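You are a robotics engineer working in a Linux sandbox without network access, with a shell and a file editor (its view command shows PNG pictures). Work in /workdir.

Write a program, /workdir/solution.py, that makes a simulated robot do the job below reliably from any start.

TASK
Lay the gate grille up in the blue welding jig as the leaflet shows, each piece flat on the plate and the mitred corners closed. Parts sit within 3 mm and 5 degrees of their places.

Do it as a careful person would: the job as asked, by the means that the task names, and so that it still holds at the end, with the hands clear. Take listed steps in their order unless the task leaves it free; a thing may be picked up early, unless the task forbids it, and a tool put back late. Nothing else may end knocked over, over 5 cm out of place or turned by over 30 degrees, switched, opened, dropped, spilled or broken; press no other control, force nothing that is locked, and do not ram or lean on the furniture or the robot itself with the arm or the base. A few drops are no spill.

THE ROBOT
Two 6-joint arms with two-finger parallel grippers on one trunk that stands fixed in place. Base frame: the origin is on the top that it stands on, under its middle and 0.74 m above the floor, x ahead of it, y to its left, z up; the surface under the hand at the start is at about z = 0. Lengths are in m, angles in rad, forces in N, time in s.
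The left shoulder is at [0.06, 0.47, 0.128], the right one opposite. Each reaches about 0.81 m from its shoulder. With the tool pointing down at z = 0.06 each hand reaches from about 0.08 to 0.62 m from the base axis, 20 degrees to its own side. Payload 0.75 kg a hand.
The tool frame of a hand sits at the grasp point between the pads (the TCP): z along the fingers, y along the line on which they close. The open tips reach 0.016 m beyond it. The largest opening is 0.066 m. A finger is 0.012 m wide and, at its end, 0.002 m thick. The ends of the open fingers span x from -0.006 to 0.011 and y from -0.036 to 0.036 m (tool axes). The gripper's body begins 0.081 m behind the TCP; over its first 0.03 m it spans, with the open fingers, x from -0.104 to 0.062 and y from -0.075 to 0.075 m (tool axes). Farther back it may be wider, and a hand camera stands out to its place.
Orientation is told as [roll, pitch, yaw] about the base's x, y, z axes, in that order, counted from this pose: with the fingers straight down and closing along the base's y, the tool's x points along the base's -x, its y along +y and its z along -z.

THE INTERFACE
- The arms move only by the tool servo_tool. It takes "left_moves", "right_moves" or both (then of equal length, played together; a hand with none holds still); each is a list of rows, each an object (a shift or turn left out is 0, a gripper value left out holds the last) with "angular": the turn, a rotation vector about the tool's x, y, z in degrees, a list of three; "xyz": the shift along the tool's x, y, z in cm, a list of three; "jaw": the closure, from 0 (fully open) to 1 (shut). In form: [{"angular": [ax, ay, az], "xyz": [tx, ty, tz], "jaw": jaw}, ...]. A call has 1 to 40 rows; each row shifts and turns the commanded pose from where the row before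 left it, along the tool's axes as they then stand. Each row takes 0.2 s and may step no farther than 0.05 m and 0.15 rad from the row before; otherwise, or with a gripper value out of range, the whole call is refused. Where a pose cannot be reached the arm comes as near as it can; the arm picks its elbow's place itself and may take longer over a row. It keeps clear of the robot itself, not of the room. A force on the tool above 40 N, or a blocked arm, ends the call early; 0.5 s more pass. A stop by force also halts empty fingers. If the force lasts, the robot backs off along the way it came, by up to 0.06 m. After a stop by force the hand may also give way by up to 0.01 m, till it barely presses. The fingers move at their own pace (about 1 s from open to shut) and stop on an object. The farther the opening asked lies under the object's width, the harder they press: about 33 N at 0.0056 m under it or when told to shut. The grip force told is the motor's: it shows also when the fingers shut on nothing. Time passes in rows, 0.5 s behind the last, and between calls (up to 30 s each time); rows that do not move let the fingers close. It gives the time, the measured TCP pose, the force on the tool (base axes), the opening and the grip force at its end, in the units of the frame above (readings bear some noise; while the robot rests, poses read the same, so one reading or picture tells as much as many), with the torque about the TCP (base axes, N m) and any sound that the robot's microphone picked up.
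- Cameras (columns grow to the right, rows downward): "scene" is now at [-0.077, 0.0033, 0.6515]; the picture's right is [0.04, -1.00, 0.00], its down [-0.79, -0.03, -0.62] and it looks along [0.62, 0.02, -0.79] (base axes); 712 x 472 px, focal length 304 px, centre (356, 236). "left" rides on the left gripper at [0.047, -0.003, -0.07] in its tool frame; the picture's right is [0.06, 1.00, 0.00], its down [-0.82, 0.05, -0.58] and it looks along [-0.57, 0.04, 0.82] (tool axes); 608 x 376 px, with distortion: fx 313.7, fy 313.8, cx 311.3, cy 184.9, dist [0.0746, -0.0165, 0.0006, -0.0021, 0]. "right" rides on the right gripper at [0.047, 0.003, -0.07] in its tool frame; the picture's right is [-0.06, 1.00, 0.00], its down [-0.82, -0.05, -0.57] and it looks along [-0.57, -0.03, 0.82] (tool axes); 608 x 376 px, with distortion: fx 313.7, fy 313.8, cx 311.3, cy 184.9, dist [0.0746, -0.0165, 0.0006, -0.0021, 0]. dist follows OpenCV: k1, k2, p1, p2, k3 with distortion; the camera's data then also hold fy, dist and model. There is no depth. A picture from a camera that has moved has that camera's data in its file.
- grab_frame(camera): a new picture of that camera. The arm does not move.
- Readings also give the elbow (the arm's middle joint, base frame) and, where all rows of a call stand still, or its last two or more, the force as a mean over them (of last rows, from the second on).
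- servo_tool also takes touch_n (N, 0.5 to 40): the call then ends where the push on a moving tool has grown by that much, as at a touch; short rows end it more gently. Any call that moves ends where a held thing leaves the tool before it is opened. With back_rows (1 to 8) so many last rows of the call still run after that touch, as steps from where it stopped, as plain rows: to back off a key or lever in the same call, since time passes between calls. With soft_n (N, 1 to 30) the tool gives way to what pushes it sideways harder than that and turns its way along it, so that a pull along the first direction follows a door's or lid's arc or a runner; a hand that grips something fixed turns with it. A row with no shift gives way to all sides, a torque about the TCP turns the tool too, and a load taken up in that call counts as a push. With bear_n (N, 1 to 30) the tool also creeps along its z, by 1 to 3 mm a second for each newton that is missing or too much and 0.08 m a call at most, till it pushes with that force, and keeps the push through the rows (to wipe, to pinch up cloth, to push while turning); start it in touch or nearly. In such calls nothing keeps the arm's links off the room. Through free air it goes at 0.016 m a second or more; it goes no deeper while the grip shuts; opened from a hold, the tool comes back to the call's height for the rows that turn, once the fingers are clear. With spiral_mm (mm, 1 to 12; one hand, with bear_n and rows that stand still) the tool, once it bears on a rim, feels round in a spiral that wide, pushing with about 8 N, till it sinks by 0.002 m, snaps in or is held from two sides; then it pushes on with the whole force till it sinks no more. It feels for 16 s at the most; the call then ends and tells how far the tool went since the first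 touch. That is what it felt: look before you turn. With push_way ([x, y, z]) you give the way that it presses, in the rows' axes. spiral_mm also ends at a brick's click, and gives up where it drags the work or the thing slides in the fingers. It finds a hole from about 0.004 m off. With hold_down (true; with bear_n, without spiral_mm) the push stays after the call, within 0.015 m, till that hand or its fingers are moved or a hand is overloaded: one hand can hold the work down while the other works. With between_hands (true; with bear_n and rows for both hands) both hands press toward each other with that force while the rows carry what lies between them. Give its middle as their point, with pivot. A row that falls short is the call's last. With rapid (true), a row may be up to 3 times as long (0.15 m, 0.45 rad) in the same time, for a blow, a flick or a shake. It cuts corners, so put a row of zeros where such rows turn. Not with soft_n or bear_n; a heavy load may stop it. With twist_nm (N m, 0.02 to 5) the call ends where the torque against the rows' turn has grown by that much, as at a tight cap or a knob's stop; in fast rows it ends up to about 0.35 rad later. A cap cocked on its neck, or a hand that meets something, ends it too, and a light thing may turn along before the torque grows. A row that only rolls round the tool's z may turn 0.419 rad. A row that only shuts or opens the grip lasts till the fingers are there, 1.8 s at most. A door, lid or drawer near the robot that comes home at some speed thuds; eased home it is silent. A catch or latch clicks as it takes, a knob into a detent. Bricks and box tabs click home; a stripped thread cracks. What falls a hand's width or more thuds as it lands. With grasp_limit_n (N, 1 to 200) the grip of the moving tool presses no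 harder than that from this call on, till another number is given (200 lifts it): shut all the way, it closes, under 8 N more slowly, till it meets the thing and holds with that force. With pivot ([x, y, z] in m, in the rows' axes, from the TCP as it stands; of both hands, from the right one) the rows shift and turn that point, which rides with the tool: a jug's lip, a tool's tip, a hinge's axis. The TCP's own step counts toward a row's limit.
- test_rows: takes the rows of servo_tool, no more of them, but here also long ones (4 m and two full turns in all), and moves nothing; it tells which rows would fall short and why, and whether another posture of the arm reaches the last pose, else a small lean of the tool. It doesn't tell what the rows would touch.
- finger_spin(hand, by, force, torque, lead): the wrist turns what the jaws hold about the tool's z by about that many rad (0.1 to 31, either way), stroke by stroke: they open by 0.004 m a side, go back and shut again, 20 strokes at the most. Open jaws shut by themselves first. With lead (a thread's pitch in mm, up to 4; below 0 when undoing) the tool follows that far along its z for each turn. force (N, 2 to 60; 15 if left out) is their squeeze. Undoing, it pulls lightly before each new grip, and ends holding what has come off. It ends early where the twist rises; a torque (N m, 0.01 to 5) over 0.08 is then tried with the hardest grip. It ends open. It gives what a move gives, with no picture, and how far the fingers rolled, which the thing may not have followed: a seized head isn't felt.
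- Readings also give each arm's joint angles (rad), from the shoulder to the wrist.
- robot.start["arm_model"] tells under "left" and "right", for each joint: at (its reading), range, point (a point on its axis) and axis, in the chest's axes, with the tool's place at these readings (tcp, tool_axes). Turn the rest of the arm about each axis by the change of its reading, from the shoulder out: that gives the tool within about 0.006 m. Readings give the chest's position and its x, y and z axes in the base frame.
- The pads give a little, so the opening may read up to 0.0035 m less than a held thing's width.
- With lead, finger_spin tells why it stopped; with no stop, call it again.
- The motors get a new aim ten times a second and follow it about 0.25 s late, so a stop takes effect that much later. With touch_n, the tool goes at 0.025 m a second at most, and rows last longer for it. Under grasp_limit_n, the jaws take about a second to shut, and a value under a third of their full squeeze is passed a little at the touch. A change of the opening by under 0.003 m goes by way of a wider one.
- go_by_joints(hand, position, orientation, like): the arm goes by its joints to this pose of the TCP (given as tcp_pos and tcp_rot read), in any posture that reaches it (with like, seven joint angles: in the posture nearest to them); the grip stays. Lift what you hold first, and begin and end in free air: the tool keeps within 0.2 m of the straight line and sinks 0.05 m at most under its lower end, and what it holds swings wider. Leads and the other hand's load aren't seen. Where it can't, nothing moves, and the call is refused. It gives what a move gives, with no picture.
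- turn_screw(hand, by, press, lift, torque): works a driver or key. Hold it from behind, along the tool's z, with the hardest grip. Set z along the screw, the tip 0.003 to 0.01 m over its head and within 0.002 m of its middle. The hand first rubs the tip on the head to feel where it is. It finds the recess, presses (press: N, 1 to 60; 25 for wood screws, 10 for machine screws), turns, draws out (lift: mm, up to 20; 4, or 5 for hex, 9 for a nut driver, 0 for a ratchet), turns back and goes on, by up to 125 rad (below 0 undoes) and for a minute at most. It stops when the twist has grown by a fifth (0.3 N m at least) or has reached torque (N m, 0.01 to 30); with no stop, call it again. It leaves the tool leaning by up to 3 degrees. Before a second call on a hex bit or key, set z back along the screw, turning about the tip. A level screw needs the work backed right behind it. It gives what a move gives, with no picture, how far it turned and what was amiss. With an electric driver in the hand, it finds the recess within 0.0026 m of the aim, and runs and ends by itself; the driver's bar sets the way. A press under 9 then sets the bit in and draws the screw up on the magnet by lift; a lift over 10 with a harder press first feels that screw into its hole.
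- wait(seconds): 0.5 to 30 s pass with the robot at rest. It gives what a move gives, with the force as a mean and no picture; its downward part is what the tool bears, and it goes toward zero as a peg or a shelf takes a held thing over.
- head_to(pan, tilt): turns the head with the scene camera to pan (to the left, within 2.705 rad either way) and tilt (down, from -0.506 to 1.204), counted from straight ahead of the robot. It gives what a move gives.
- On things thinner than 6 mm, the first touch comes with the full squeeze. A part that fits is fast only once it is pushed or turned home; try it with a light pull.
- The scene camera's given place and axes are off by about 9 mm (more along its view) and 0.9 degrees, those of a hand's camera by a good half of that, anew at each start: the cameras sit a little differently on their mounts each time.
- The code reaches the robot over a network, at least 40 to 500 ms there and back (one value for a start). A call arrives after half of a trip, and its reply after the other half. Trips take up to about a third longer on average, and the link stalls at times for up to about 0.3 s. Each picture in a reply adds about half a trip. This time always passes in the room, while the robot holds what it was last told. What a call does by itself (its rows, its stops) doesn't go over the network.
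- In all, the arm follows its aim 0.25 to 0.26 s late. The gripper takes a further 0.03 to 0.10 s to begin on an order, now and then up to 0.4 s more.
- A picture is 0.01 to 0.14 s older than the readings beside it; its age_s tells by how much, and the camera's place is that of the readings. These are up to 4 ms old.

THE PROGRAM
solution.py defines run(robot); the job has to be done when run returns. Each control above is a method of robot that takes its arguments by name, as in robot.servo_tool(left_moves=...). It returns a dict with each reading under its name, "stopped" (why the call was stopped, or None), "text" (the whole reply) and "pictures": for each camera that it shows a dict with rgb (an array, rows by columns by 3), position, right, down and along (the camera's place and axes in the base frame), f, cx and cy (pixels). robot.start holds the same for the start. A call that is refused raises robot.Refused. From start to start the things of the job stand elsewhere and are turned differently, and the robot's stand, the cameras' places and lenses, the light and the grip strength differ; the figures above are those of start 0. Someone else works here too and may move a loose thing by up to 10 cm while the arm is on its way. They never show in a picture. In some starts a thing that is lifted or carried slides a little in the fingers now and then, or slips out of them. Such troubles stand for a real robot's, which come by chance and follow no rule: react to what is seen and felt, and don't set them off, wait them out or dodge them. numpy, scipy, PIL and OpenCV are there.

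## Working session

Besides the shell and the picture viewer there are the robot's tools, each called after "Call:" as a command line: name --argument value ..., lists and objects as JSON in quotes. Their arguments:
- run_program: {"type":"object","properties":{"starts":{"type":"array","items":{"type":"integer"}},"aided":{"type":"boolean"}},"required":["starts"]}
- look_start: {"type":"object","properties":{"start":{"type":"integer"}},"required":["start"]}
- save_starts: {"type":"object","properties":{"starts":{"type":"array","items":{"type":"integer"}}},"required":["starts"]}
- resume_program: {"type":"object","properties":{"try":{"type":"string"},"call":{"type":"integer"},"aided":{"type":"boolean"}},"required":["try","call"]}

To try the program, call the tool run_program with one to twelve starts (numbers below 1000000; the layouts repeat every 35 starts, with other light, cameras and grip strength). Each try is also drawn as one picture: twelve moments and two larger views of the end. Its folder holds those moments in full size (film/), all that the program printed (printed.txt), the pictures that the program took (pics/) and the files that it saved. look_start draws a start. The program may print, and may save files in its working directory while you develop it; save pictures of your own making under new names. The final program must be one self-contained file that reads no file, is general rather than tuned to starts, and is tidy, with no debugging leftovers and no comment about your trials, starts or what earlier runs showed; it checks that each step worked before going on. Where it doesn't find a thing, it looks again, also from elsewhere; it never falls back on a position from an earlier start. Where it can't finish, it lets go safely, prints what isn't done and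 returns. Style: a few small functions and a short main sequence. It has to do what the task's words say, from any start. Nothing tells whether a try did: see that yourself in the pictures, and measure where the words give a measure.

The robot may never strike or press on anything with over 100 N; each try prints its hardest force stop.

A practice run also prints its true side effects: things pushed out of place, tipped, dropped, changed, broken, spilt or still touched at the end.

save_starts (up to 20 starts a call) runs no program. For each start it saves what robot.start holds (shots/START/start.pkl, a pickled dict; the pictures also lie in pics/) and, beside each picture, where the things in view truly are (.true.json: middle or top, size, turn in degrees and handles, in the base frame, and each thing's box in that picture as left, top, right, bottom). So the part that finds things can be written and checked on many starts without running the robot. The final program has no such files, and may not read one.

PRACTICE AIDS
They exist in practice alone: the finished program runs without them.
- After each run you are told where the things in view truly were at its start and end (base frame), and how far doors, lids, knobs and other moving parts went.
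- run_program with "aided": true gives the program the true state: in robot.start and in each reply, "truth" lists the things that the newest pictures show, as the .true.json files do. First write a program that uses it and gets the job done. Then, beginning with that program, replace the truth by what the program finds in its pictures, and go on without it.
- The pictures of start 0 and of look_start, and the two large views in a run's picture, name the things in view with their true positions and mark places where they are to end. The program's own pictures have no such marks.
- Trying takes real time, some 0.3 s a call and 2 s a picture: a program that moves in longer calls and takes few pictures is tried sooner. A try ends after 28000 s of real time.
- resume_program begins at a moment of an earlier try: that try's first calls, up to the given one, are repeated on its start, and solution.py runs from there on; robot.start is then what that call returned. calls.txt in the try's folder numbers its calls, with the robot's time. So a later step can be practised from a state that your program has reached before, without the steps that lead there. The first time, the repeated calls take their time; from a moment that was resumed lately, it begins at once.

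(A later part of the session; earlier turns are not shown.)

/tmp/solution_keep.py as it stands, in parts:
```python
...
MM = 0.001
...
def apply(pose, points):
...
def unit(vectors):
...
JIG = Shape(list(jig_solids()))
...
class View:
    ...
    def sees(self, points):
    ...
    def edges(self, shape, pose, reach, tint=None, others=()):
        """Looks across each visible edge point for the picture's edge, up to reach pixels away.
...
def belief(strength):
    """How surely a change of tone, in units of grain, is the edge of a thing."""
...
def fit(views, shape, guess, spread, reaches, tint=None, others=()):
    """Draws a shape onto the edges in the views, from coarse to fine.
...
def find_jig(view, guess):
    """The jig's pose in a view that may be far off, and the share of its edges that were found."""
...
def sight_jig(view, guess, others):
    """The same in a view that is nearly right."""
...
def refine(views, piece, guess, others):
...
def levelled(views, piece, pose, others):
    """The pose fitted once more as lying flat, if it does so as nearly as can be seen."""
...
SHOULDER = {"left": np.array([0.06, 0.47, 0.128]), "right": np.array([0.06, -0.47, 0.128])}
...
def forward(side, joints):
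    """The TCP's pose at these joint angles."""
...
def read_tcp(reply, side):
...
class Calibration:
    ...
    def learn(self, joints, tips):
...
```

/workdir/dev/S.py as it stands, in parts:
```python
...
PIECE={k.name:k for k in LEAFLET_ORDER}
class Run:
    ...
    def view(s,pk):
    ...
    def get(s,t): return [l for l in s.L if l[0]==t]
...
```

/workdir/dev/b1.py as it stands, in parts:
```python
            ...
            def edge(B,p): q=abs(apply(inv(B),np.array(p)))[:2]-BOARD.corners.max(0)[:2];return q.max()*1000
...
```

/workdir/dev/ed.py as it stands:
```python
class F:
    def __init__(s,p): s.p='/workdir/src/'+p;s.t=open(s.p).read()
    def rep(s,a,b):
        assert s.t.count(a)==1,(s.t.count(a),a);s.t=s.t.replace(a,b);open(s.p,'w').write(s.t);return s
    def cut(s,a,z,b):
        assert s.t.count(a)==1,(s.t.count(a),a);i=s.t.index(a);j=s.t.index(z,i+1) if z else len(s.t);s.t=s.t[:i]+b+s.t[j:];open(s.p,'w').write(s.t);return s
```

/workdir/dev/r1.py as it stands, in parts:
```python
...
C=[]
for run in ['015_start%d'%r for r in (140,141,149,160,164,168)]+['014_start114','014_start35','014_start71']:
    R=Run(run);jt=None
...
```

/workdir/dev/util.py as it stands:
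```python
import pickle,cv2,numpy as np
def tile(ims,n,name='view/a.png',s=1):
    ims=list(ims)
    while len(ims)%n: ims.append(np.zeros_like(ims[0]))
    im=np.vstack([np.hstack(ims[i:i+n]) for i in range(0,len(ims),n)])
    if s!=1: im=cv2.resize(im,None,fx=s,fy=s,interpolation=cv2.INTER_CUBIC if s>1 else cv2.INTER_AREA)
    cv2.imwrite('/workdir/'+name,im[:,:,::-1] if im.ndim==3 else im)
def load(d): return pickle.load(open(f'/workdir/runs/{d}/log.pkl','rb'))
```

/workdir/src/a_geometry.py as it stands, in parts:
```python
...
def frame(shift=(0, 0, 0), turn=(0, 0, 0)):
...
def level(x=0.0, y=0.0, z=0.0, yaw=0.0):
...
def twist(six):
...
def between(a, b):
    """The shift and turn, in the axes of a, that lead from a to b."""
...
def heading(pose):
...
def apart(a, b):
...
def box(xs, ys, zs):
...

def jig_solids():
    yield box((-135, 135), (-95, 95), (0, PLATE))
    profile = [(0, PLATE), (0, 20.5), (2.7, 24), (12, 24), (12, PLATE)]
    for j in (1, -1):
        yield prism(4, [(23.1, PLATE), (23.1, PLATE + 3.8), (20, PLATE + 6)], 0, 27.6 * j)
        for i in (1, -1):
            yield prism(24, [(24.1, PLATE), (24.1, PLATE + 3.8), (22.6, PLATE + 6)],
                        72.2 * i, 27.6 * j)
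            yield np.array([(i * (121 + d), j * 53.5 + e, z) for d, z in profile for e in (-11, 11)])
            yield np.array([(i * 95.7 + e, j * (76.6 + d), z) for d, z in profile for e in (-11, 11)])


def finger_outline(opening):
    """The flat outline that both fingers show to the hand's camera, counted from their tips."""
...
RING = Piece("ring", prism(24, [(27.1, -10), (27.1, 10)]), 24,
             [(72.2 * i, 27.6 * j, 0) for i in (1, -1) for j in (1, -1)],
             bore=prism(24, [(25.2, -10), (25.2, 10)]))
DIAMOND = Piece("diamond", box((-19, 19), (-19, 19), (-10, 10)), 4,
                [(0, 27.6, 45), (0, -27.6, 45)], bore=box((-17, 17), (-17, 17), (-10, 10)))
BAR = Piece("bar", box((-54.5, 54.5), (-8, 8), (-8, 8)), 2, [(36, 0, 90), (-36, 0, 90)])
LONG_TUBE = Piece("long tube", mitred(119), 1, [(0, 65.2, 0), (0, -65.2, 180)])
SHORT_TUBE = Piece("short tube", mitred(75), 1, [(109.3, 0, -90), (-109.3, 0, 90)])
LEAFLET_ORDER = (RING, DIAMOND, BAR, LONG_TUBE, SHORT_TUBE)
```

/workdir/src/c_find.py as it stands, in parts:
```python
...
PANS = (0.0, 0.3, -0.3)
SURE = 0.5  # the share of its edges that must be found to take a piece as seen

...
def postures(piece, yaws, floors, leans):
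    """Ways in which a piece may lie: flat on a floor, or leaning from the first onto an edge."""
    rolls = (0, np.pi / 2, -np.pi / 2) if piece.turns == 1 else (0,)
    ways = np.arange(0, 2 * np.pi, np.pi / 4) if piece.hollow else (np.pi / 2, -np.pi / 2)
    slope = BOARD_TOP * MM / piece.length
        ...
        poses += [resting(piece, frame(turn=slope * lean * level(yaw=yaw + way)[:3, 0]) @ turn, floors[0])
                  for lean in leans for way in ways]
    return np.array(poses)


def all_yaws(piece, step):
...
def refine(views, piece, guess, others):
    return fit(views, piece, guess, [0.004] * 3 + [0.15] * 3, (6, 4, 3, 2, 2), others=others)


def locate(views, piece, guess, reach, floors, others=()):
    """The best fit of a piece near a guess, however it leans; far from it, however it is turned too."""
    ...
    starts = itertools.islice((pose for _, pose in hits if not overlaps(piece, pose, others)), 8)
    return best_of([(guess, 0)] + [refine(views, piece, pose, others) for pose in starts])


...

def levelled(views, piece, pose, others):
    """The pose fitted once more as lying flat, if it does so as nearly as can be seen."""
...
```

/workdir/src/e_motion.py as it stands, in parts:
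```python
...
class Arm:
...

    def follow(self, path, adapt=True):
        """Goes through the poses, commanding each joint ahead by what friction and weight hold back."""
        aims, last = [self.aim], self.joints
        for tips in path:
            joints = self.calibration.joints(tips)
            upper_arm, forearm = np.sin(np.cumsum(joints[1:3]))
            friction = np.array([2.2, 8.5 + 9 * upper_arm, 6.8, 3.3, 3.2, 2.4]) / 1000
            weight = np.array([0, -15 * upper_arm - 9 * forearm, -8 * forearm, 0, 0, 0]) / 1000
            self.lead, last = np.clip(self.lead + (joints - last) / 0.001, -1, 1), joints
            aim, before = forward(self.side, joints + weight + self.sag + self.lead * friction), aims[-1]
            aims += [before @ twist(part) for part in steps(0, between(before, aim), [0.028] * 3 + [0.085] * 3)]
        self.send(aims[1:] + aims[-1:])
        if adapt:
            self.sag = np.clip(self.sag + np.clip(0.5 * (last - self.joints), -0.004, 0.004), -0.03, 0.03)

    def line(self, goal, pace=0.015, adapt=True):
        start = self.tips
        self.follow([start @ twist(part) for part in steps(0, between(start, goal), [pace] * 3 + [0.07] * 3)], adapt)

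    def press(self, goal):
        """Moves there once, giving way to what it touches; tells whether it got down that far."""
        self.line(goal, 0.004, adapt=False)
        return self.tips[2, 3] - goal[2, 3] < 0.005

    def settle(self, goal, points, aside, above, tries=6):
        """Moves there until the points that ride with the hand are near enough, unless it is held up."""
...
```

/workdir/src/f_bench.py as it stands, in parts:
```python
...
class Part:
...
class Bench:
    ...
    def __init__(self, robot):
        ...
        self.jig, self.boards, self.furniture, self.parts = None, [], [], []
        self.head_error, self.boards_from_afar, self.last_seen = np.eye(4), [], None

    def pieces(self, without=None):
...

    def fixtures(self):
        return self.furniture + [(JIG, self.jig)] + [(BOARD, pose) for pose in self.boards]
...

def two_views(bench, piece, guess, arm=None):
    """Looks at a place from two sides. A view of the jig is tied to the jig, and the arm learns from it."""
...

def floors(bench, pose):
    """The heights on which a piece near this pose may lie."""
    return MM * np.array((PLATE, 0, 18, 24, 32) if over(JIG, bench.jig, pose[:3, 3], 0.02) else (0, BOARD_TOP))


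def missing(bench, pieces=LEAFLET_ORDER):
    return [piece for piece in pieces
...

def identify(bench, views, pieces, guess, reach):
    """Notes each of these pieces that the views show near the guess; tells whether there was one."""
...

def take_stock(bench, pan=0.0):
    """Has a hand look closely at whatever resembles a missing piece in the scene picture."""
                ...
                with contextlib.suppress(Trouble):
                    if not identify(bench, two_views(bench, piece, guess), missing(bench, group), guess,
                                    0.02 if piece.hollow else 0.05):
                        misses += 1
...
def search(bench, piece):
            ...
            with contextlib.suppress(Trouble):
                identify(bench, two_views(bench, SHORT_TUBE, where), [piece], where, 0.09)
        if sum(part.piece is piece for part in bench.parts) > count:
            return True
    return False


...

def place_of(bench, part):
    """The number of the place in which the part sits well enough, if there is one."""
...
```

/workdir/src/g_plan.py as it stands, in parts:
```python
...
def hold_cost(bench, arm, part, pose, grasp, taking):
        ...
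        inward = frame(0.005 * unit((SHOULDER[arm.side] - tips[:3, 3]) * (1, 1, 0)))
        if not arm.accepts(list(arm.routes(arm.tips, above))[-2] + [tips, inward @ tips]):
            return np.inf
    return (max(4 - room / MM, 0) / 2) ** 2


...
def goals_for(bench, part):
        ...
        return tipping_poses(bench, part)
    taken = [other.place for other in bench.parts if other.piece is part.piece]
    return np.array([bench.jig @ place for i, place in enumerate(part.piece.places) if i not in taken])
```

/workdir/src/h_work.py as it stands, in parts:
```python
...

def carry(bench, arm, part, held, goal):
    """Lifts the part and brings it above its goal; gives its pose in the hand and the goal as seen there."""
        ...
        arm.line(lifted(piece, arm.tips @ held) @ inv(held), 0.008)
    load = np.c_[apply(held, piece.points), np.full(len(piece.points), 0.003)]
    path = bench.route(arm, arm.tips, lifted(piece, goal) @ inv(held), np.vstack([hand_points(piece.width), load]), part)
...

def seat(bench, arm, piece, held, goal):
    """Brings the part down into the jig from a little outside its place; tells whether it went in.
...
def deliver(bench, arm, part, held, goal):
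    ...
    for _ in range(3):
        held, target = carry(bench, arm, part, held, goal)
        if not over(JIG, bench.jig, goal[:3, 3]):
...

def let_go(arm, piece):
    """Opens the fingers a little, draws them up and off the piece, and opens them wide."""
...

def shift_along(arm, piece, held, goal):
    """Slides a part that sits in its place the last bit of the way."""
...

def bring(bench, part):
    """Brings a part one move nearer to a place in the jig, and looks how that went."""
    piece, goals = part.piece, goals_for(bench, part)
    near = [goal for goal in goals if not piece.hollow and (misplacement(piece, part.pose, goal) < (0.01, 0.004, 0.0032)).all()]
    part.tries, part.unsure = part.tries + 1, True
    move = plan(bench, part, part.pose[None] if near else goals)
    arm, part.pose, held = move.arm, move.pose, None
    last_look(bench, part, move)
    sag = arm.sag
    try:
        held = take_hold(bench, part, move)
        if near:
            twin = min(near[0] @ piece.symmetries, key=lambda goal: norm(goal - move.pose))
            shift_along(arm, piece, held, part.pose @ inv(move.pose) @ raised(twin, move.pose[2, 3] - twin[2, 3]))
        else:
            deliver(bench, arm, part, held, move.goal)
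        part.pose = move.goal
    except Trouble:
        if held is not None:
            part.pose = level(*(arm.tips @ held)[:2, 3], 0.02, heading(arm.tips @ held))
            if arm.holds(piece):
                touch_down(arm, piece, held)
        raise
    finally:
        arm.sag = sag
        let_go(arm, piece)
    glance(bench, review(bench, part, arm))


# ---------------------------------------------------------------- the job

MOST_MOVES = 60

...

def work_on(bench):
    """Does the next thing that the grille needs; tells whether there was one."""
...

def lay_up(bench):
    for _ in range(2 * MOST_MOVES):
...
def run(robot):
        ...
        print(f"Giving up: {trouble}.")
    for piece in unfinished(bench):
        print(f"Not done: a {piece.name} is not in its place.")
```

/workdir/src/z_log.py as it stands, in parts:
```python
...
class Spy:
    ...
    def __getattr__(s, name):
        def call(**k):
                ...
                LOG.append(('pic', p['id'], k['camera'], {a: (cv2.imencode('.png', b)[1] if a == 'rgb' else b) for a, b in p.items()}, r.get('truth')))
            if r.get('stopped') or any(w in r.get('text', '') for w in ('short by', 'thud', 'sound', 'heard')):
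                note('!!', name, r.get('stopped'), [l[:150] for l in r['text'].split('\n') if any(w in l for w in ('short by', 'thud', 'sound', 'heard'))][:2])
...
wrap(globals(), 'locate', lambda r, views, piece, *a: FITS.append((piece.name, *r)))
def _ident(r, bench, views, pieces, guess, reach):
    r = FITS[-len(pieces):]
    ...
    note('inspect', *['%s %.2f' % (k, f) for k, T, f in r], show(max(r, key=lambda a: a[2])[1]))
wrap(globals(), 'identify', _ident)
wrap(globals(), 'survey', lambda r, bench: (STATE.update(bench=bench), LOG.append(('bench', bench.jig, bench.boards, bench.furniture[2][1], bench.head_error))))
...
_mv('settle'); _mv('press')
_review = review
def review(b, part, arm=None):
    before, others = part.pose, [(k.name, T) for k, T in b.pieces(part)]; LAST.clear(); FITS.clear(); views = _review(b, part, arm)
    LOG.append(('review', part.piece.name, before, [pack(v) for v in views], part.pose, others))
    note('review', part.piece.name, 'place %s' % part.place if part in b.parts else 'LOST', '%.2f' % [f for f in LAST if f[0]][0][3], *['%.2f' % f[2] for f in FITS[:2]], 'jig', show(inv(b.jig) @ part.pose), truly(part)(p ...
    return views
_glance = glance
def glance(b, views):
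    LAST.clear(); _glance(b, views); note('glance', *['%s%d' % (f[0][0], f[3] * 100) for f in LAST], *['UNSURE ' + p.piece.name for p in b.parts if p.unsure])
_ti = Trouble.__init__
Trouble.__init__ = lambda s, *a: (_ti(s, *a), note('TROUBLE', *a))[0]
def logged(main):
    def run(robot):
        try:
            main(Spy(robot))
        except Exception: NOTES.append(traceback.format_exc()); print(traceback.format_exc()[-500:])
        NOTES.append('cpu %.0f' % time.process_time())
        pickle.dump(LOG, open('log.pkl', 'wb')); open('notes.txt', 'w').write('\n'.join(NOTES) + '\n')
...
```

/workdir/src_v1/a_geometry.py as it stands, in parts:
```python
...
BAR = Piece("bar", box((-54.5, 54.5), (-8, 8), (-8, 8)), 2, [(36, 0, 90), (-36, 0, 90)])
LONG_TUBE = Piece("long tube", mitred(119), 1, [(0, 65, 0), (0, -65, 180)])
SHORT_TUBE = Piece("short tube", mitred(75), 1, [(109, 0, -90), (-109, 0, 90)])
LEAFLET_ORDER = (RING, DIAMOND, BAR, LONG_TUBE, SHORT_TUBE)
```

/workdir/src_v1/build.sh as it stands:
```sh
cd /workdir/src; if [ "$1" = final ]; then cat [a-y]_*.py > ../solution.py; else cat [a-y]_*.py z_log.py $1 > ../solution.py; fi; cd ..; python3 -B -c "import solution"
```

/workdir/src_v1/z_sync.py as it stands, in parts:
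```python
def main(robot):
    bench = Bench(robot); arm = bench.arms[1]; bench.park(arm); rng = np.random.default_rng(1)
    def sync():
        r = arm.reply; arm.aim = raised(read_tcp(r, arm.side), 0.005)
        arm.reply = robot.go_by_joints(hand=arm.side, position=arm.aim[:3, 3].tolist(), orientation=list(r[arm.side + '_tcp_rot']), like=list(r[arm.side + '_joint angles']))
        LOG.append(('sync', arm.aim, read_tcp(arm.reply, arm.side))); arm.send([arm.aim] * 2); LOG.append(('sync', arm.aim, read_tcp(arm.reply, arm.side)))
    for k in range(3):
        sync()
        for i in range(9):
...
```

```bash
cd /workdir/dev; cat > r3.py <<'E'
from S import *
import pickle
C=pickle.load(open('/tmp/rev.pkl','rb'));J={};out=collections.defaultdict(list)
for run,name,before,packs,pose,others,c,tilt in C:
    if tilt>1 or norm(c-pose[:3,3])>.005: continue
    if run not in J: J[run]=Run(run).jig
    t=apply(inv(J[run]),c)*1000;e=apply(inv(J[run]),pose[:3,3])*1000
    out[name].append(np.r_[abs(t[:2]),abs(e[:2])])
np.set_printoptions(precision=2)
for n,a in out.items(): a=np.array(a);print(n,len(a),'true |x|,|y|; est',a.mean(0),'sd',a.std(0))
E
OMP_NUM_THREADS=1 python3 r3.py; python3 - <<'E'
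import json,glob
for f in glob.glob('/workdir/start0/pics/*.json')[:1]+glob.glob('/workdir/shots/0/pics/*scene.true.json'):
    print(f,open(f).read()[:400].replace('\n',' '))
E
```

```text
ring 24 true |x|,|y|; est [71.56 27.45 72.23 27.61] sd [0.53 0.43 0.54 0.46]
diamond 12 true |x|,|y|; est [ 0.18 27.45  0.39 27.66] sd [0.26 0.48 0.23 0.48]
bar 14 true |x|,|y|; est [35.12  1.6  35.59  1.47] sd [0.89 1.36 0.74 1.16]
long tube 23 true |x|,|y|; est [ 0.98 65.73  1.14 65.79] sd [0.63 0.63 0.65 0.82]
short tube 8 true |x|,|y|; est [108.52   1.03 109.39   0.55] sd [0.81 0.87 0.9  0.42]
/workdir/start0/pics/000_left.json {"position": [0.2656, 0.1607, 0.3108], "right": [-0.0551, 0.9984, 0.0137], "down": [0.8234, 0.0377, 0.5663], "along": [0.5648, 0.0424, -0.8241], "f": 313.7, "cx": 311.3, "cy": 184.9, "fy": 313.8, "dist": [0.0746, -0.0165, 0.0006, -0.0021, 0], "model": "radial", "age_s": 0.025}
/workdir/shots/0/pics/000_scene.true.json {"time_s": 0.0, "things": [{"name": "blue welding jig", "centre": [0.335, 0.01, 0.012], "size": [0.27, 0.19, 0.024], "yaw": -90.0, "tilt": 0, "foot_top_z": [0.0, 0.024], "box": [294, 233, 412, 304]}, {"name": "grille ring", "centre": [0.198, -0.385, 0.01], "size": [0.054, 0.054, 0.02], "yaw": 157.0, "tilt": 0, "foot_top_z": [0.0, 0.02], "box": [518, 311, 548, 338]}, {"name": "grille ring", "centre
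```

```bash
cd /workdir/dev; cat > j9.py <<'E'
from S import *
P=JIG.points*1000;x,y,z=P.T;sx,sy=np.sign(x),np.sign(y)
plate=(abs(x)>134.9)|(abs(y)>94.9)
stx=~plate&(abs(x)>115);sty=~plate&~stx&(abs(y)>70);dia=(abs(x)<30)&~plate;ring=~(plate|stx|sty|dia)
def fld(m,a,b,c=0): return m[:,None]*np.c_[a+0*x,b+0*x,c+0*x]
cx=abs(x[ring]).mean();rr=unit(np.c_[x-sx*cx,y-sy*27.6]);fx=abs(x[stx]).min();fy=abs(y[sty]).min();my=abs(y[stx]).mean();mx=abs(x[sty]).mean()
F={'ringx':fld(ring,sx,0),'ringy':fld(ring,0,sy),'ringr_low':fld(ring&(z<17),*rr.T),'ringr_top':fld(ring&(z>17),*rr.T),'diay':fld(dia,0,sy),'dia_low':fld(dia&(z<17),x/23,(y-sy*27.6)/23),'dia_top':fld(dia&(z>17),x/20,(y-sy*27.6)/20),
'stx_in':fld(stx&(abs(x)<fx+1),sx,0),'stx_ch':fld(stx&(abs(x)>fx+1)&(abs(x)<fx+6),sx,0),'stx_out':fld(stx&(abs(x)>fx+6),sx,0),'stx_y':fld(stx,0,sy),'stx_len':fld(stx,0,sy*np.sign(abs(y)-my)),
'sty_in':fld(sty&(abs(y)<fy+1),0,sy),'sty_ch':fld(sty&(abs(y)>fy+1)&(abs(y)<fy+6),0,sy),'sty_out':fld(sty&(abs(y)>fy+6),0,sy),'sty_x':fld(sty,sx,0),'sty_len':fld(sty,sx*np.sign(abs(x)-mx),0),'stop_z':fld((stx|sty)&(z>23),0,0,1),'loc_z':fld((ring|dia)&(z>17),0,0,1)}
D=np.array(list(F.values()))*MM;Hs=[]
for run in ['015_start%d'%r for r in (140,141,149,160,164,168)]+['014_start114','014_start35','014_start71']:
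    R=Run(run);H=0;g=0
    for l in R.get('learn')[:12]:
        v=R.view(l[5]);pose,f=find_jig(v,R.jig)
        if f<.5: continue
        i,pull,off,st=v.edges(JIG,pose,3)
        A=np.einsum('nk,pnk->np',pull[:,:3],D[:,i]);w=belief(st)/(1+(off/1.5)**2)
        B=pull*np.sqrt(w)[:,None];A=np.c_[A,off]*np.sqrt(w)[:,None];A-=B@np.linalg.lstsq(B,A,rcond=None)[0]
        H=H+A.T@A
    Hs.append(H)
sol=lambda H:np.linalg.solve(H[:-1,:-1]+np.eye(len(D))*.1,H[:-1,-1])
X=np.array([sol(H) for H in Hs])
for n,a,s in zip(F,sol(sum(Hs)),X.std(0)): print('%s %.2f±%.2f;'%(n,a,s),end=' ')
E
OMP_NUM_THREADS=1 python3 j9.py
```

```text
Traceback (most recent call last):
  File "/workdir/dev/j9.py", line 22, in <module>
    X=np.array([sol(H) for H in Hs])
                ~~~^^^
  File "/workdir/dev/j9.py", line 21, in <lambda>
    sol=lambda H:np.linalg.solve(H[:-1,:-1]+np.eye(len(D))*.1,H[:-1,-1])
                                 ~^^^^^^^^^
TypeError: 'int' object is not subscriptable
```

```bash
cd /workdir/dev; sed -i 's/^    Hs.append(H)/    if np.ndim(H): Hs.append(H)/; s/if f<.5: continue/if f<.42: continue/' j9.py; OMP_NUM_THREADS=1 python3 j9.py
```

```text
ringx -0.32±0.04; ringy -0.07±0.01; ringr_low -0.07±0.03; ringr_top 0.18±0.02; diay -0.06±0.02; dia_low -0.29±0.04; dia_top 0.38±0.05; stx_in 0.01±0.06; stx_ch -0.54±0.18; stx_out -0.46±0.12; stx_y -0.05±0.06; stx_len -0.32±0.04; sty_in -0.03±0.03; sty_ch -0.48±0.15; sty_out -0.26±0.08; sty_x -0.32±0.04; sty_len -0.12±0.05; stop_z -0.72±0.07; loc_z -0.07±0.03; 
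```

```bash
cd /workdir/dev; cp -r ../src ../src_v2; python3 - <<'E'
from ed import F
f=F('a_geometry.py')
f.cut('def jig_solids():','def finger_outline','''def jig_solids():
    """The plate, the locators of the diamonds and rings, and the stops round the frame."""
    yield box((-134.4, 134.4), (-94.6, 94.6), (0, PLATE))
    profile = [(0.3, PLATE), (0.3, 20.5), (2.5, 23.3), (12, 23.3), (12, PLATE)]
    for j in (1, -1):
        yield prism(4, [(22.7, PLATE), (22.7, PLATE + 3.8), (20.3, PLATE + 6)], 0, 27.5 * j)
        for i in (1, -1):
            yield prism(24, [(23.9, PLATE), (23.9, PLATE + 3.8), (22.7, PLATE + 6)], 71.5 * i, 27.5 * j)
            yield np.array([(i * (120 + d), j * 53.1 + e, z) for d, z in profile for e in (-10.7, 10.7)])
            yield np.array([(i * 95 + e, j * (76 + d), z) for d, z in profile for e in (-10.7, 10.7)])


''')
f.rep('(72.2 * i, 27.6 * j, 0)','(71.5 * i, 27.5 * j, 0)').rep('[(0, 27.6, 45), (0, -27.6, 45)]','[(0, 27.5, 45), (0, -27.5, 45)]').rep('[(36, 0, 90), (-36, 0, 90)]','[(35.7, 0, 90), (-35.7, 0, 90)]')
f.rep('[(0, 65.2, 0), (0, -65.2, 180)]','[(0, 65, 0), (0, -65, 180)]').rep('[(109.3, 0, -90), (-109.3, 0, 90)]','[(109, 0, -90), (-109, 0, 90)]')
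E
sed -i 's/134.9/134.3/; s/94.9/94.5/; s/27\.6/27.5/g' j9.py; OMP_NUM_THREADS=1 python3 j9.py; echo
cat > r2.py <<'E'
from S import *
import pickle
C=pickle.load(open('/tmp/rev.pkl','rb'));R=None;out=collections.defaultdict(list)
for run,name,before,packs,pose,others,c,tilt in C:
    k=PIECE[name]
    if tilt>1 or norm(c-pose[:3,3])>.005: continue
    if R is None or R.n!=run: R=Run(run);R.n=run
    V=[R.view(p) for p in packs];O=[(PIECE[n],T) for n,T in others]
    for v in V:
        p,f=sight_jig(v,R.jig,O+[(k,pose)]);v.pose=R.jig@inv(p)@v.pose
    pose=levelled(V,k,refine(V,k,pose,O)[0],O)
    flat=level(*pose[:2,3],.0117+k.height/2,heading(pose))
    p2,f=fit(V,k,flat,[.003,.003,1e-5,1e-4,1e-4,.1],(4,3,2,2),others=O)
    A=R.jig[:3,:3]*np.sign(apply(inv(R.jig),c)) if k.hollow else flat[:3,:3]
    out[name].append(np.r_[A.T@(c-pose[:3,3]),A.T@(c-p2[:3,3]),f/10]*1000)
for n,a in out.items(): a=np.array(a);print(n,len(a),'mean',a.mean(0),'sd',a.std(0),'max',abs(a).max(0),a[:,-1].min().round())
E
OMP_NUM_THREADS=1 python3 r2.py| sed -E 's/ +/ /g; s/\[ /[/g; s/\. / /g'
```

```text
ringx -0.04±0.04; ringy -0.08±0.02; ringr_low -0.01±0.04; ringr_top 0.06±0.02; diay -0.07±0.02; dia_low -0.05±0.05; dia_top 0.17±0.07; stx_in 0.13±0.08; stx_ch -0.28±0.26; stx_out -0.13±0.11; stx_y 0.13±0.07; stx_len -0.11±0.03; sty_in -0.06±0.04; sty_ch -0.22±0.16; sty_out -0.07±0.06; sty_x -0.09±0.06; sty_len 0.12±0.03; stop_z -0.49±0.06; loc_z -0.13±0.05; 
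ring 24 mean [-0.1 -0 0.8 -0.1 -0 0.3 72.1] sd [0.4 0.3 0.3 0.4 0.3 0 4.4] max [0.7 0.6 1.4 0.8 0.6 0.3 80.2] 65.0
diamond 12 mean [0.1 -0.1 0.4 0.1 -0.1 0.3 73.6] sd [0.2 0.3 0.3 0.2 0.3 0 5.2] max [0.5 0.7 0.8 0.5 0.7 0.3 80.9] 65.0
bar 14 mean [-0.3 -0.2 0.5 -0.2 -0.2 0.3 70.8] sd [0.5 0.3 0.4 0.5 0.3 0 4.1] max [1.4 0.6 1.2 1.3 0.5 0.3 77.1] 62.0
long tube 23 mean [-0 -0.1 0.3 -0 -0.1 0.3 71.2] sd [0.4 0.5 0.4 0.4 0.4 0 5.5] max [1.3 1.1 1.3 1.3 0.7 0.3 83.8] 58.0
short tube 8 mean [0.1 -0.2 0.3 -0.2 -0.3 0.3 73.4] sd [0.8 0.7 0.9 0.4 0.4 0 6.2] max [1.4 1.1 1.3 0.9 0.9 0.3 82.5] 66.0
```

```bash
cd /workdir/dev; rm ../src/z_test.py; python3 - <<'E'
from ed import F
f=F('e_motion.py')
f.cut('    def follow(self, path, adapt=True):','    def line(self','''    def follow(self, path, adapt=True):
        """Goes through the poses, commanding each joint ahead by what friction and weight hold back.

        What the hand still misses by at the end is partly added to later commands.
        """
        aims, last = [self.aim], self.joints
        for tips in path:
            joints = self.calibration.joints(tips)
            upper_arm, forearm = np.sin(np.cumsum(joints[1:3]))
            friction = np.array([2.0, 8.3 + 9 * upper_arm, 6.5, 2.2, 2.8, 2.2]) / 1000
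            weight = np.array([0, -17.5 * upper_arm - 9.5 * forearm, -9 * forearm, 0, 0, 0]) / 1000
            self.lead, last = np.clip(self.lead + (joints - last) / 0.001, -1, 1), joints
            aim, before = forward(self.side, joints + weight + self.lead * friction), aims[-1]
            aim = frame(aim[:3, 3]) @ twist(self.sag) @ frame(-aim[:3, 3]) @ aim
            aims += [before @ twist(part) for part in steps(0, between(before, aim), [0.028] * 3 + [0.085] * 3)]
        self.send(aims[1:] + aims[-1:])
        if adapt:
            tcp = read_tcp(self.reply, self.side)
            miss = (between(tcp, forward(self.side, last)).reshape(2, 3) @ tcp[:3, :3].T).ravel()
            most = np.repeat([0.003, 0.007], 3)
            self.sag = np.clip(self.sag + 0.4 * np.clip(miss, -most, most), -3 * most, 3 * most)

''')
f.rep('def settle(self, goal, points, aside, above, tries=6):','def settle(self, goal, points, aside, above, tries=7):')

f=F('c_find.py')
f.rep('SURE = 0.5  # the share of its edges that must be found to take a piece as seen','SEEN, CLEAR = 0.48, 0.58  # the shares of its edges by which a piece counts as seen, and as beyond doubt')
f.rep('''    """Ways in which a piece may lie: flat on a floor, or leaning from the first onto an edge."""
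    rolls = (0, np.pi / 2, -np.pi / 2) if piece.turns == 1 else (0,)
''','''    """Ways in which a piece may lie: flat on a floor, leaning from the first onto an edge, or,
    at the heights beyond the first two, with an edge down in a gap."""
    rolls = (0, np.pi / 2, -np.pi / 2) if piece.turns == 1 else (0,)
''')
f.rep('''                  for lean in leans for way in ways]
''','''                  for lean in leans for way in ways]
        if not piece.hollow and roll <= 0:
            poses += [resting(piece, turn @ frame(turn=(np.pi / 4, 0, 0)), floor) for floor in floors[2:]]
''')
f.rep('''def locate(views, piece, guess, reach, floors, others=()):''','''def locate(views, piece, guess, reach, floors, others):''')
f.rep('''    return best_of([(guess, 0)] + [refine(views, piece, pose, others) for pose in starts])
''','''    return best_of([(guess, 0)] + [refine(views, piece, pose, others) for pose in starts])
''')
f.rep('''    return fit(views, piece, guess, [0.004] * 3 + [0.15] * 3, (6, 4, 3, 2, 2), others=others)
''','''    pose, found = fit(views, piece, guess, [0.004] * 3 + [0.15] * 3, (6, 4, 3, 2, 2), others=others)
    return pose, 0 if overlaps(piece, pose, others) else found
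''')
f.cut('def levelled(',None,'''def levelled(views, piece, pose, others, in_jig):
    """The pose fitted once more as lying flat, and on the jig's plate, if it nearly seems to."""
    upright, height = pose @ uprights(pose), piece.places[0][2, 3] - 0.3 * MM
    if (abs(upright[2, :2]) * (piece.length, piece.width) > (0.0025 + 0.008 * piece.length, 0.003)).any():
        return pose
    on_plate = in_jig and abs(pose[2, 3] - height) < 0.0025
    flat = level(*pose[:2, 3], height if on_plate else pose[2, 3], heading(upright)) @ inv(uprights(pose))
    up = abs(flat[2, :3])
    return fit(views, piece, flat, np.r_[0.003 * (1 - on_plate * up), 0.1 * up] + 1e-5, (3, 2, 2), others=others)[0]
''')

f=F('f_bench.py')
f.rep('''        self.head_error, self.boards_from_afar, self.last_seen = np.eye(4), [], None
''','''        self.head_error, self.boards_from_afar = np.eye(4), []
        self.last_seen, self.snags = None, []
''')
f.rep('''    def fixtures(self):''','''    def occupied(self, without=None):
        """What no further piece can lie inside of."""
        return self.pieces(without) + [(JIG_PLATE, raised(self.jig, -0.003))]

    def fixtures(self):''')
f.cut('def two_views(','def floors(','''def two_views(bench, piece, guess, arm=None, earlier=()):
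    """Looks at a place from two new sides. A view of the jig is tied to the jig, and the arm learns from it."""
    arm = arm or min(bench.arms, key=lambda arm: apart(frame(SHOULDER[arm.side]), guess))
    views = []
    for _ in range(2):
        view = look_at(bench, arm, apply(guess, piece.points), 0.14 + 0.45 * piece.length, [*earlier, *views])
        views.append(view)
        if over(JIG, bench.jig, guess[:3, 3]):
            pose, found = sight_jig(view, bench.jig, bench.pieces())
            if found > 0.35:
                view.pose = bench.jig @ inv(pose) @ view.pose
                arm.calibration.learn(arm.joints, view.pose @ inv(arm.eye.pose))
    return views


''')
f.rep('(PLATE, 0, 18, 24, 32)','(PLATE, 0, 17, 23, 32)')
f.cut('def identify(','def take_stock(','''def identify(bench, likely, pieces, guess, reach):
    """Notes each of these pieces that a hand sees near the guess; tells whether there was one."""
    views, count = two_views(bench, likely, guess), len(bench.parts)
    fits = [(piece, *locate(views, piece, guess, reach, floors(bench, guess), bench.occupied())) for piece in pieces]
    for piece, pose, found in sorted(fits, key=lambda result: -result[2]):
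        if found > SEEN and not overlaps(piece, pose, bench.pieces()):
            if found < CLEAR:
                pose, found = refine(two_views(bench, piece, pose, earlier=views), piece, pose, bench.occupied())
            bench.parts += [Part(piece, pose)] * int(found > SEEN)
    return len(bench.parts) > count


''')
f.rep('''identify(bench, two_views(bench, piece, guess), missing(bench, group), guess,
                                    0.02 if piece.hollow else 0.05):''','''identify(bench, piece, missing(bench, group), guess, 0.02 if piece.hollow else 0.05):''')
f.rep('identify(bench, two_views(bench, SHORT_TUBE, where), [piece], where, 0.09)','identify(bench, SHORT_TUBE, [piece], where, 0.09)')
f.cut('def place_of(',None,'''def place_near(bench, piece, pose, limits):
    """The number of the place that the pose is off by less than the limits, if there is one."""
    return next((i for i, place in enumerate(piece.places)
                 if (misplacement(piece, pose, bench.jig @ place) < MM * np.array(limits)).all()), None)


def tolerances(part):
    """How far a part may lie off its place, in mm. A long tube must leave room for the short ones."""
    if part.piece.hollow:
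        return 3.5, 3.5, 3.2
    return 1.3 if part.piece is LONG_TUBE and part.place is None and part.tries < 4 else 2.2, 2.2, 3.2


def relocate(bench, part, views):
    """The part's pose in these views, sought ever farther from where it was, and how well it is seen."""
    piece, others = part.piece, bench.occupied(part)
    pose, found = refine(views, piece, part.pose, others)
    if found > SEEN and place_near(bench, piece, pose, (4, 4, 4)) is not None:
        return pose, found
    for reach in (0.015, 0.06):
        rival = locate(views, piece, part.pose, reach, floors(bench, part.pose), others)
        if rival[1] > found + 0.04:
            pose, found = rival
        if found > CLEAR:
            break
    return pose, found


def glance(bench, views, pieces):
    """Marks the parts of these kinds that the views should show in their places, but do not."""
    for part in bench.parts:
        showing = [view for view in views if view.sees(apply(part.pose, part.piece.points)).mean() > 0.7]
        if showing and part.place is not None and part.piece in pieces:
            pose, found = fit(showing, part.piece, part.pose, [MM] * 3 + [0.01] * 3, (4, 3, 2), others=bench.pieces(part))
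            part.unsure |= found < 0.25 or apart(pose, part.pose) > 0.002


def review(bench, part, arm=None):
    """Finds anew where a part and the things beside it lie; one that has gone is struck off."""
    piece, views, part.unsure = part.piece, [], False
    for least in (CLEAR, SEEN):
        views = two_views(bench, piece, part.pose, arm, views)
        pose, found = relocate(bench, part, views)
        if found > SEEN:
            in_jig = over(JIG, bench.jig, np.array([pose[:3, 3], part.pose[:3, 3]])).all()
            part.pose = levelled(views, piece, pose, bench.pieces(part), in_jig)
        if found > least:
            part.place, bench.last_seen = place_near(bench, piece, part.pose, tolerances(part)), part
            bench.boards = [refit_board(views, board, bench.pieces())
                            if over(BOARD, board, part.pose[:3, 3], 0.07) else board
                            for board in bench.boards_from_afar]
            glance(bench, views, LEAFLET_ORDER[:LEAFLET_ORDER.index(piece) * in_jig])
            return
    bench.parts.remove(part)
    take_stock(bench)
''')

f=F('g_plan.py')
f.rep('''        if not arm.accepts(list(arm.routes(arm.tips, above))[-2] + [tips, inward @ tips]):
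            return np.inf
    return (max(4 - room / MM, 0) / 2) ** 2
''','''        bench.park(arm)
        if not arm.accepts(list(arm.routes(arm.tips, above))[-2] + [tips, inward @ tips]):
            return np.inf
    failures = sum(other is arm and (abs(between(snag, tips)) < [0.01] * 3 + [0.1] * 3).all()
                   for other, snag in bench.snags)
    return (max(4 - room / MM, 0) / 2) ** 2 + failures ** 2
''')
f.rep('if other.piece is part.piece]','if other.piece is part.piece and other is not part]')

f=F('h_work.py')
f.cut('def seat(bench','def let_go(','''def stage(bench, goal, out, height, roll=0.0):
    """A place in the jig, moved outward and up by so many mm, and rolled outward edge up."""
    x, y, _ = apply(inv(bench.jig), goal[:3, 3])
    outward = bench.jig[:3, 1] * np.sign(y) if abs(y) > 0.015 else bench.jig[:3, 0] * np.sign(x)
    turn = goal[:3, :3].T @ np.cross(outward, (0, 0, roll))
    return frame(MM * (out * outward + (0, 0, height))) @ goal @ frame(turn=turn)


def enter(bench, arm, piece, held, goal):
    """Brings the part down between its neighbours, from a little outside; tells whether it went in.

    A bar goes into its narrow slot with one edge first.
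    """
    def tips(step):
        return stage(bench, goal, *step) @ inv(held)

    if piece.hollow:
        hovers, slides = [(1.5, 26), (1.5, 16), (0, 9)], []
    elif piece is BAR:
        way = 1 if arm.strain(tips((2.5, 27, 0.18))) < arm.strain(tips((-2.5, 27, -0.18))) + 0.3 else -1
        hovers = [(2.5 * way, 26, 0.18 * way)]
        slides = np.array([(2.5, 16, 0.18), (-3, 15, 0.18), (-2, 10, 0.13), (-0.5, 4, 0.05)]) * (way, 1, way)
    else:
        hovers, slides = [(6, 26), (5.5, 14.5)], [(0, 12.5), (0, 6)]
    ends, aside = apply(held, piece.ends), 0.0008 + 0.004 * piece.length
    return (all(arm.settle(tips(step), ends, aside, 0.002) for step in hovers)
            and all(arm.press(tips(step)) for step in slides))


def seat(bench, arm, part, held, goal):
    """Sets the part on the plate; the last tube is pushed in to close the mitres. Tells whether it got down."""
    piece, tube = part.piece, part.piece in TUBES
    if not arm.settle(stage(bench, goal, -0.3 * tube, 0.7) @ inv(held), apply(held, piece.ends),
                      0.0007 + 0.001 * piece.length, 0.0012):
        return False
    if tube and sum(other.place is not None for other in tubes(bench) if other is not part) == 3:
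        arm.press(stage(bench, goal, -3, 0.7) @ inv(held))
    return True


def deliver(bench, arm, part, held, goal):
    """Takes the held part to its goal and sets it down there."""
    for _ in range(3):
        held, target = carry(bench, arm, part, held, goal)
        if not over(JIG, bench.jig, goal[:3, 3]):
            arm.settle(raised(goal, 0.01) @ inv(held), FINGERTIPS, 0.003, 0.003)
            touch_down(arm, part.piece, held)
            return
        if enter(bench, arm, part.piece, held, target) and seat(bench, arm, part, held, target):
            return
    raise Trouble(f"the {part.piece.name} does not go into its place")


def put_back(bench, arm, part, held, tips):
    """Returns a part to where the fingertips took it, or else lowers it where it is."""
    piece = part.piece
    with contextlib.suppress(Trouble):
        held = lift(arm, piece, held)
        carry(bench, arm, part, held, tips @ held)
    part.pose = level(*(arm.tips @ held)[:2, 3], 0.02, heading(arm.tips @ held))
    if arm.holds(piece):
        touch_down(arm, piece, held)


''')
f.cut('def carry(bench','    load = np.c_','''def lift(arm, piece, held):
    """Raises the part clear of its surroundings; gives its pose in the hand."""
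    if not arm.holds(piece):
        raise Trouble(f"the {piece.name} slipped out")
    arm.line(lifted(piece, arm.tips @ held) @ inv(held), 0.008)
    held = check_hold(arm, arm.view(), piece, held)
    if apply(arm.tips @ held, piece.corners)[:, 2].min() < 0.044:
        arm.line(lifted(piece, arm.tips @ held) @ inv(held), 0.008)
    return held


def carry(bench, arm, part, held, goal):
    """Brings the lifted part above its goal; gives its pose in the hand and the goal as seen there."""
    piece = part.piece
''')
f.rep('held, target = carry(bench, arm, part, held, goal)','held, target = carry(bench, arm, part, lift(arm, part.piece, held), goal)')
f.cut('def shift_along(','# ---------------------------------------------------------------- the job','''def bring(bench, part):
    """Brings a part one move nearer to a place in the jig, and looks how that went.

    One that is already down in its place is only slid the last bit of the way.
    """
    piece = part.piece
    near = None if piece.hollow else place_near(bench, piece, part.pose, (10, 4, 3.2))
    part.tries, part.unsure = part.tries + 1, True
    move = plan(bench, part, goals_for(bench, part) if near is None else part.pose[None])
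    arm, part.pose, sag, held = move.arm, move.pose, move.arm.sag, None
    bench.snags.append((arm, move.pose @ move.lean @ move.grasp))
    last_look(bench, part, move)
    try:
        held, taken_at = take_hold(bench, part, move), arm.tips
        bench.snags[-1] = (arm, move.goal @ move.grasp)
        if near is None:
            deliver(bench, arm, part, held, move.goal)
        else:
            place = min(bench.jig @ piece.places[near] @ piece.symmetries, key=lambda twin: norm(twin - move.pose))
            seat(bench, arm, part, held, part.pose @ inv(move.pose) @ place)
        part.pose, bench.snags = move.goal, bench.snags[:-1]
    except Trouble:
        if held is not None:
            put_back(bench, arm, part, held, taken_at)
        raise
    finally:
        arm.sag = sag
        let_go(arm, piece)
    review(bench, part, arm)


''')
f.cut('def work_on(bench):','def lay_up(','''def open_corners(bench, most):
    """For each mitre that gapes by more than so much, the tube that has drawn back from it farthest."""
    seated, culprits = [tube for tube in tubes(bench) if tube.place is not None], []
    for i, j in itertools.product((1, -1), repeat=2):
        corner, across = apply(bench.jig, np.array([0.109 * i, 0.065 * j, 0.022])), bench.jig[:3, :3] @ (i, -j, 0)
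        retreats = [((mitre - corner) @ unit(across) * (1 if tube.piece is SHORT_TUBE else -1), tube)
                    for tube in seated for mitre in apply(tube.pose, tube.piece.ends * (1 - 0.02 / tube.piece.length))
                    if norm(mitre - corner) < 0.02]
        if len(retreats) == 2 and sum(retreat for retreat, _ in retreats) > most:
            culprits.append(max(retreats, key=lambda item: item[0])[1])
    return culprits


def next_part(bench):
    """The part to move next, in the leaflet's order; a missing one is looked for first."""
    if not unfinished(bench):
        return next((tube for tube in open_corners(bench, 0.0011) if tube.tries < 4), None)
    piece = unfinished(bench)[0]
    if all(part.place is not None for part in bench.parts if part.piece is piece):
        search(bench, piece)
    loose = [part for part in bench.parts if part.piece is piece and part.place is None and part.tries < 10]
    return min(loose, key=lambda part: (part.tries // 4, part is not bench.last_seen), default=None)


def work_on(bench):
    """Does the next thing that the grille needs; tells whether there was one."""
    part = next((part for part in bench.parts if part.unsure), None) or next_part(bench)
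    if part and (part.unsure or part is not bench.last_seen):
        review(bench, part)
    elif part:
        for tube in tubes(bench):
            tube.unsure = tube.place is not None and LONG_TUBE not in unfinished(bench)
        bring(bench, part)
    return part is not None


''')
f.rep('''    for piece in unfinished(bench):
        print(f"Not done: a {piece.name} is not in its place.")
''','''    for piece in unfinished(bench):
        print(f"Not done: a {piece.name} is not in its place.")
    if not unfinished(bench) and open_corners(bench, 0.002):
        print("Not done: a mitred corner is still open.")
''')
f=F('a_geometry.py');f.rep('LEAFLET_ORDER = (RING, DIAMOND, BAR, LONG_TUBE, SHORT_TUBE)','TUBES = (LONG_TUBE, SHORT_TUBE)\nLEAFLET_ORDER = (RING, DIAMOND, BAR, *TUBES)')
f=F('f_bench.py');f.rep('def missing(bench','''def tubes(bench):
    return [part for part in bench.parts if part.piece in TUBES]


def missing(bench''')
f.rep('''        if sum(part.piece is piece for part in bench.parts) > count:
            return True
    return False
''','''        if sum(part.piece is piece for part in bench.parts) > count:
            return
''')
E
grep -n 'turns == 1' ../src/*.py | cut -c1-140
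```

```text
../src/c_find.py:57:    rolls = (0, np.pi / 2, -np.pi / 2) if piece.turns == 1 else (0,)
../src/g_plan.py:16:            (0, np.pi)[:1 + (piece.turns == 1)], shifts, (0, 0.2, -0.2, 0.4, -0.4, 0.6, -0.6),
```

```bash
cd /workdir/dev; python3 - <<'E'
from ed import F
F('c_find.py').rep('if piece.turns == 1 else','if piece in TUBES else')
F('g_plan.py').rep('(piece.turns == 1)','(piece in TUBES)')
f=F('h_work.py')
f.rep('''        for tube in tubes(bench):
            tube.unsure = tube.place is not None and LONG_TUBE not in unfinished(bench)
''','')
f.rep('''    last_look(bench, part, move)
    try:
''','''    last_look(bench, part, move)
    for tube in tubes(bench) if over(JIG, bench.jig, move.goal[:3, 3]) else ():
        tube.unsure |= tube.place is not None and SHORT_TUBE in (piece, tube.piece)
    try:
''')
F('f_bench.py').rep('''        return self.pieces(without) + [(JIG_PLATE, raised(self.jig, -0.003))]
''','''        known = [part for part in self.parts if part.place is not None or not part.unsure]
        plate = (JIG_PLATE, raised(self.jig, -0.003))
        return [(part.piece, part.pose) for part in known if part is not without] + [plate]
''')
f=F('z_log.py')
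f.cut('def _ident(','wrap(globals(), \'identify\'','''VIEWS = []
wrap(globals(), 'two_views', lambda r, *a, **k: VIEWS.extend(map(pack, r)))
def _ident(ok, bench, likely, pieces, guess, reach):
    r = FITS[-len(pieces):]
    LOG.append(('inspect', [k.name for k in pieces], guess, VIEWS[-2:], r, [(k.name, T) for k, T in bench.pieces()], reach))
    note('inspect', ok, *['%s %.2f' % (k, f) for k, T, f in r], show(max(r, key=lambda a: a[2])[1]))
''')
f.cut('_review = review','_ti = Trouble','''_review = review
SCORES = []
wrap(globals(), 'relocate', lambda r, *a: SCORES.append('%.2f' % r[1]))
def review(b, part, arm=None):
    before, others = part.pose, [(k.name, T) for k, T in b.pieces(part)]; SCORES.clear(); VIEWS.clear(); _review(b, part, arm)
    LOG.append(('review', part.piece.name, before, VIEWS[:4], part.pose, others))
    note('review', part.piece.name, 'place %s' % part.place if part in b.parts else 'LOST', *SCORES, 'jig', show(inv(b.jig) @ part.pose), truly(part)(part.pose))
_glance = glance
def glance(b, *a):
    LAST.clear(); _glance(b, *a)
    if LAST: note('glance', *['%s%d' % (f[0][0], f[3] * 100) for f in LAST], *['UNSURE ' + p.piece.name for p in b.parts if p.unsure and p.piece not in TUBES])
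''')
f.rep("if r.get('stopped') or any(","if name == 'test_rows': STATE['tests'] = STATE.get('tests', 0) + 1\n            elif r.get('stopped') or any(")
f.rep("NOTES.append('cpu %.0f' % time.process_time())","note('END cpu %.0f tests %d wall %.0f' % (time.process_time(), STATE.get('tests', 0), time.time() - began))")
f.rep("    def run(robot):\n        try:","    def run(robot):\n        began = time.time()\n        try:")
E
cd ..; sh src/build.sh; cd dev; cat > r4.py <<'E'
from S import *
import pickle
class Rb: start=pickle.load(open('/workdir/shots/0/start.pkl','rb'))
for run,ids in (('015_start140',(102,105)),('015_start149',(165,168)),('015_start164',(195,)),('015_start160',(105,108))):
    R=Run(run)
    for _,name,before,packs,pose,others in R.get('review'):
        if packs[-1][0] not in ids: continue
        b=Bench(Rb);b.jig=R.jig;b.parts=[Part(PIECE[n],T) for n,T in others];p=Part(PIECE[name],before);b.parts.append(p)
        t=time.time();T,f=relocate(b,p,[R.view(k) for k in packs]);J=inv(R.jig)@T
        print(run,name,'%.2f'%f,J[:3,3]*1000,'tilt %.0f'%np.degrees(np.arccos(T[2,2])),'%.0fs'%(time.time()-t))
E
OMP_NUM_THREADS=1 python3 r4.py
```

```text
015_start140 bar 0.59 [36.8 -6.6 34.5] tilt 42 0s
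015_start140 bar 0.58 [36.6 -6.3 34.3] tilt 42 1s
015_start149 short tube 0.51 [-114.    -0.2   31.3] tilt 44 3s
015_start149 short tube 0.53 [-107.5    1.3   26.3] tilt 93 3s
015_start164 short tube 0.65 [-114.3   -1.3   29.6] tilt 43 0s
015_start160 bar 0.47 [-114.3   -8.1   40.9] tilt 1 1s
015_start160 bar 0.42 [-107.3   -3.9   39.7] tilt 1 1s
```

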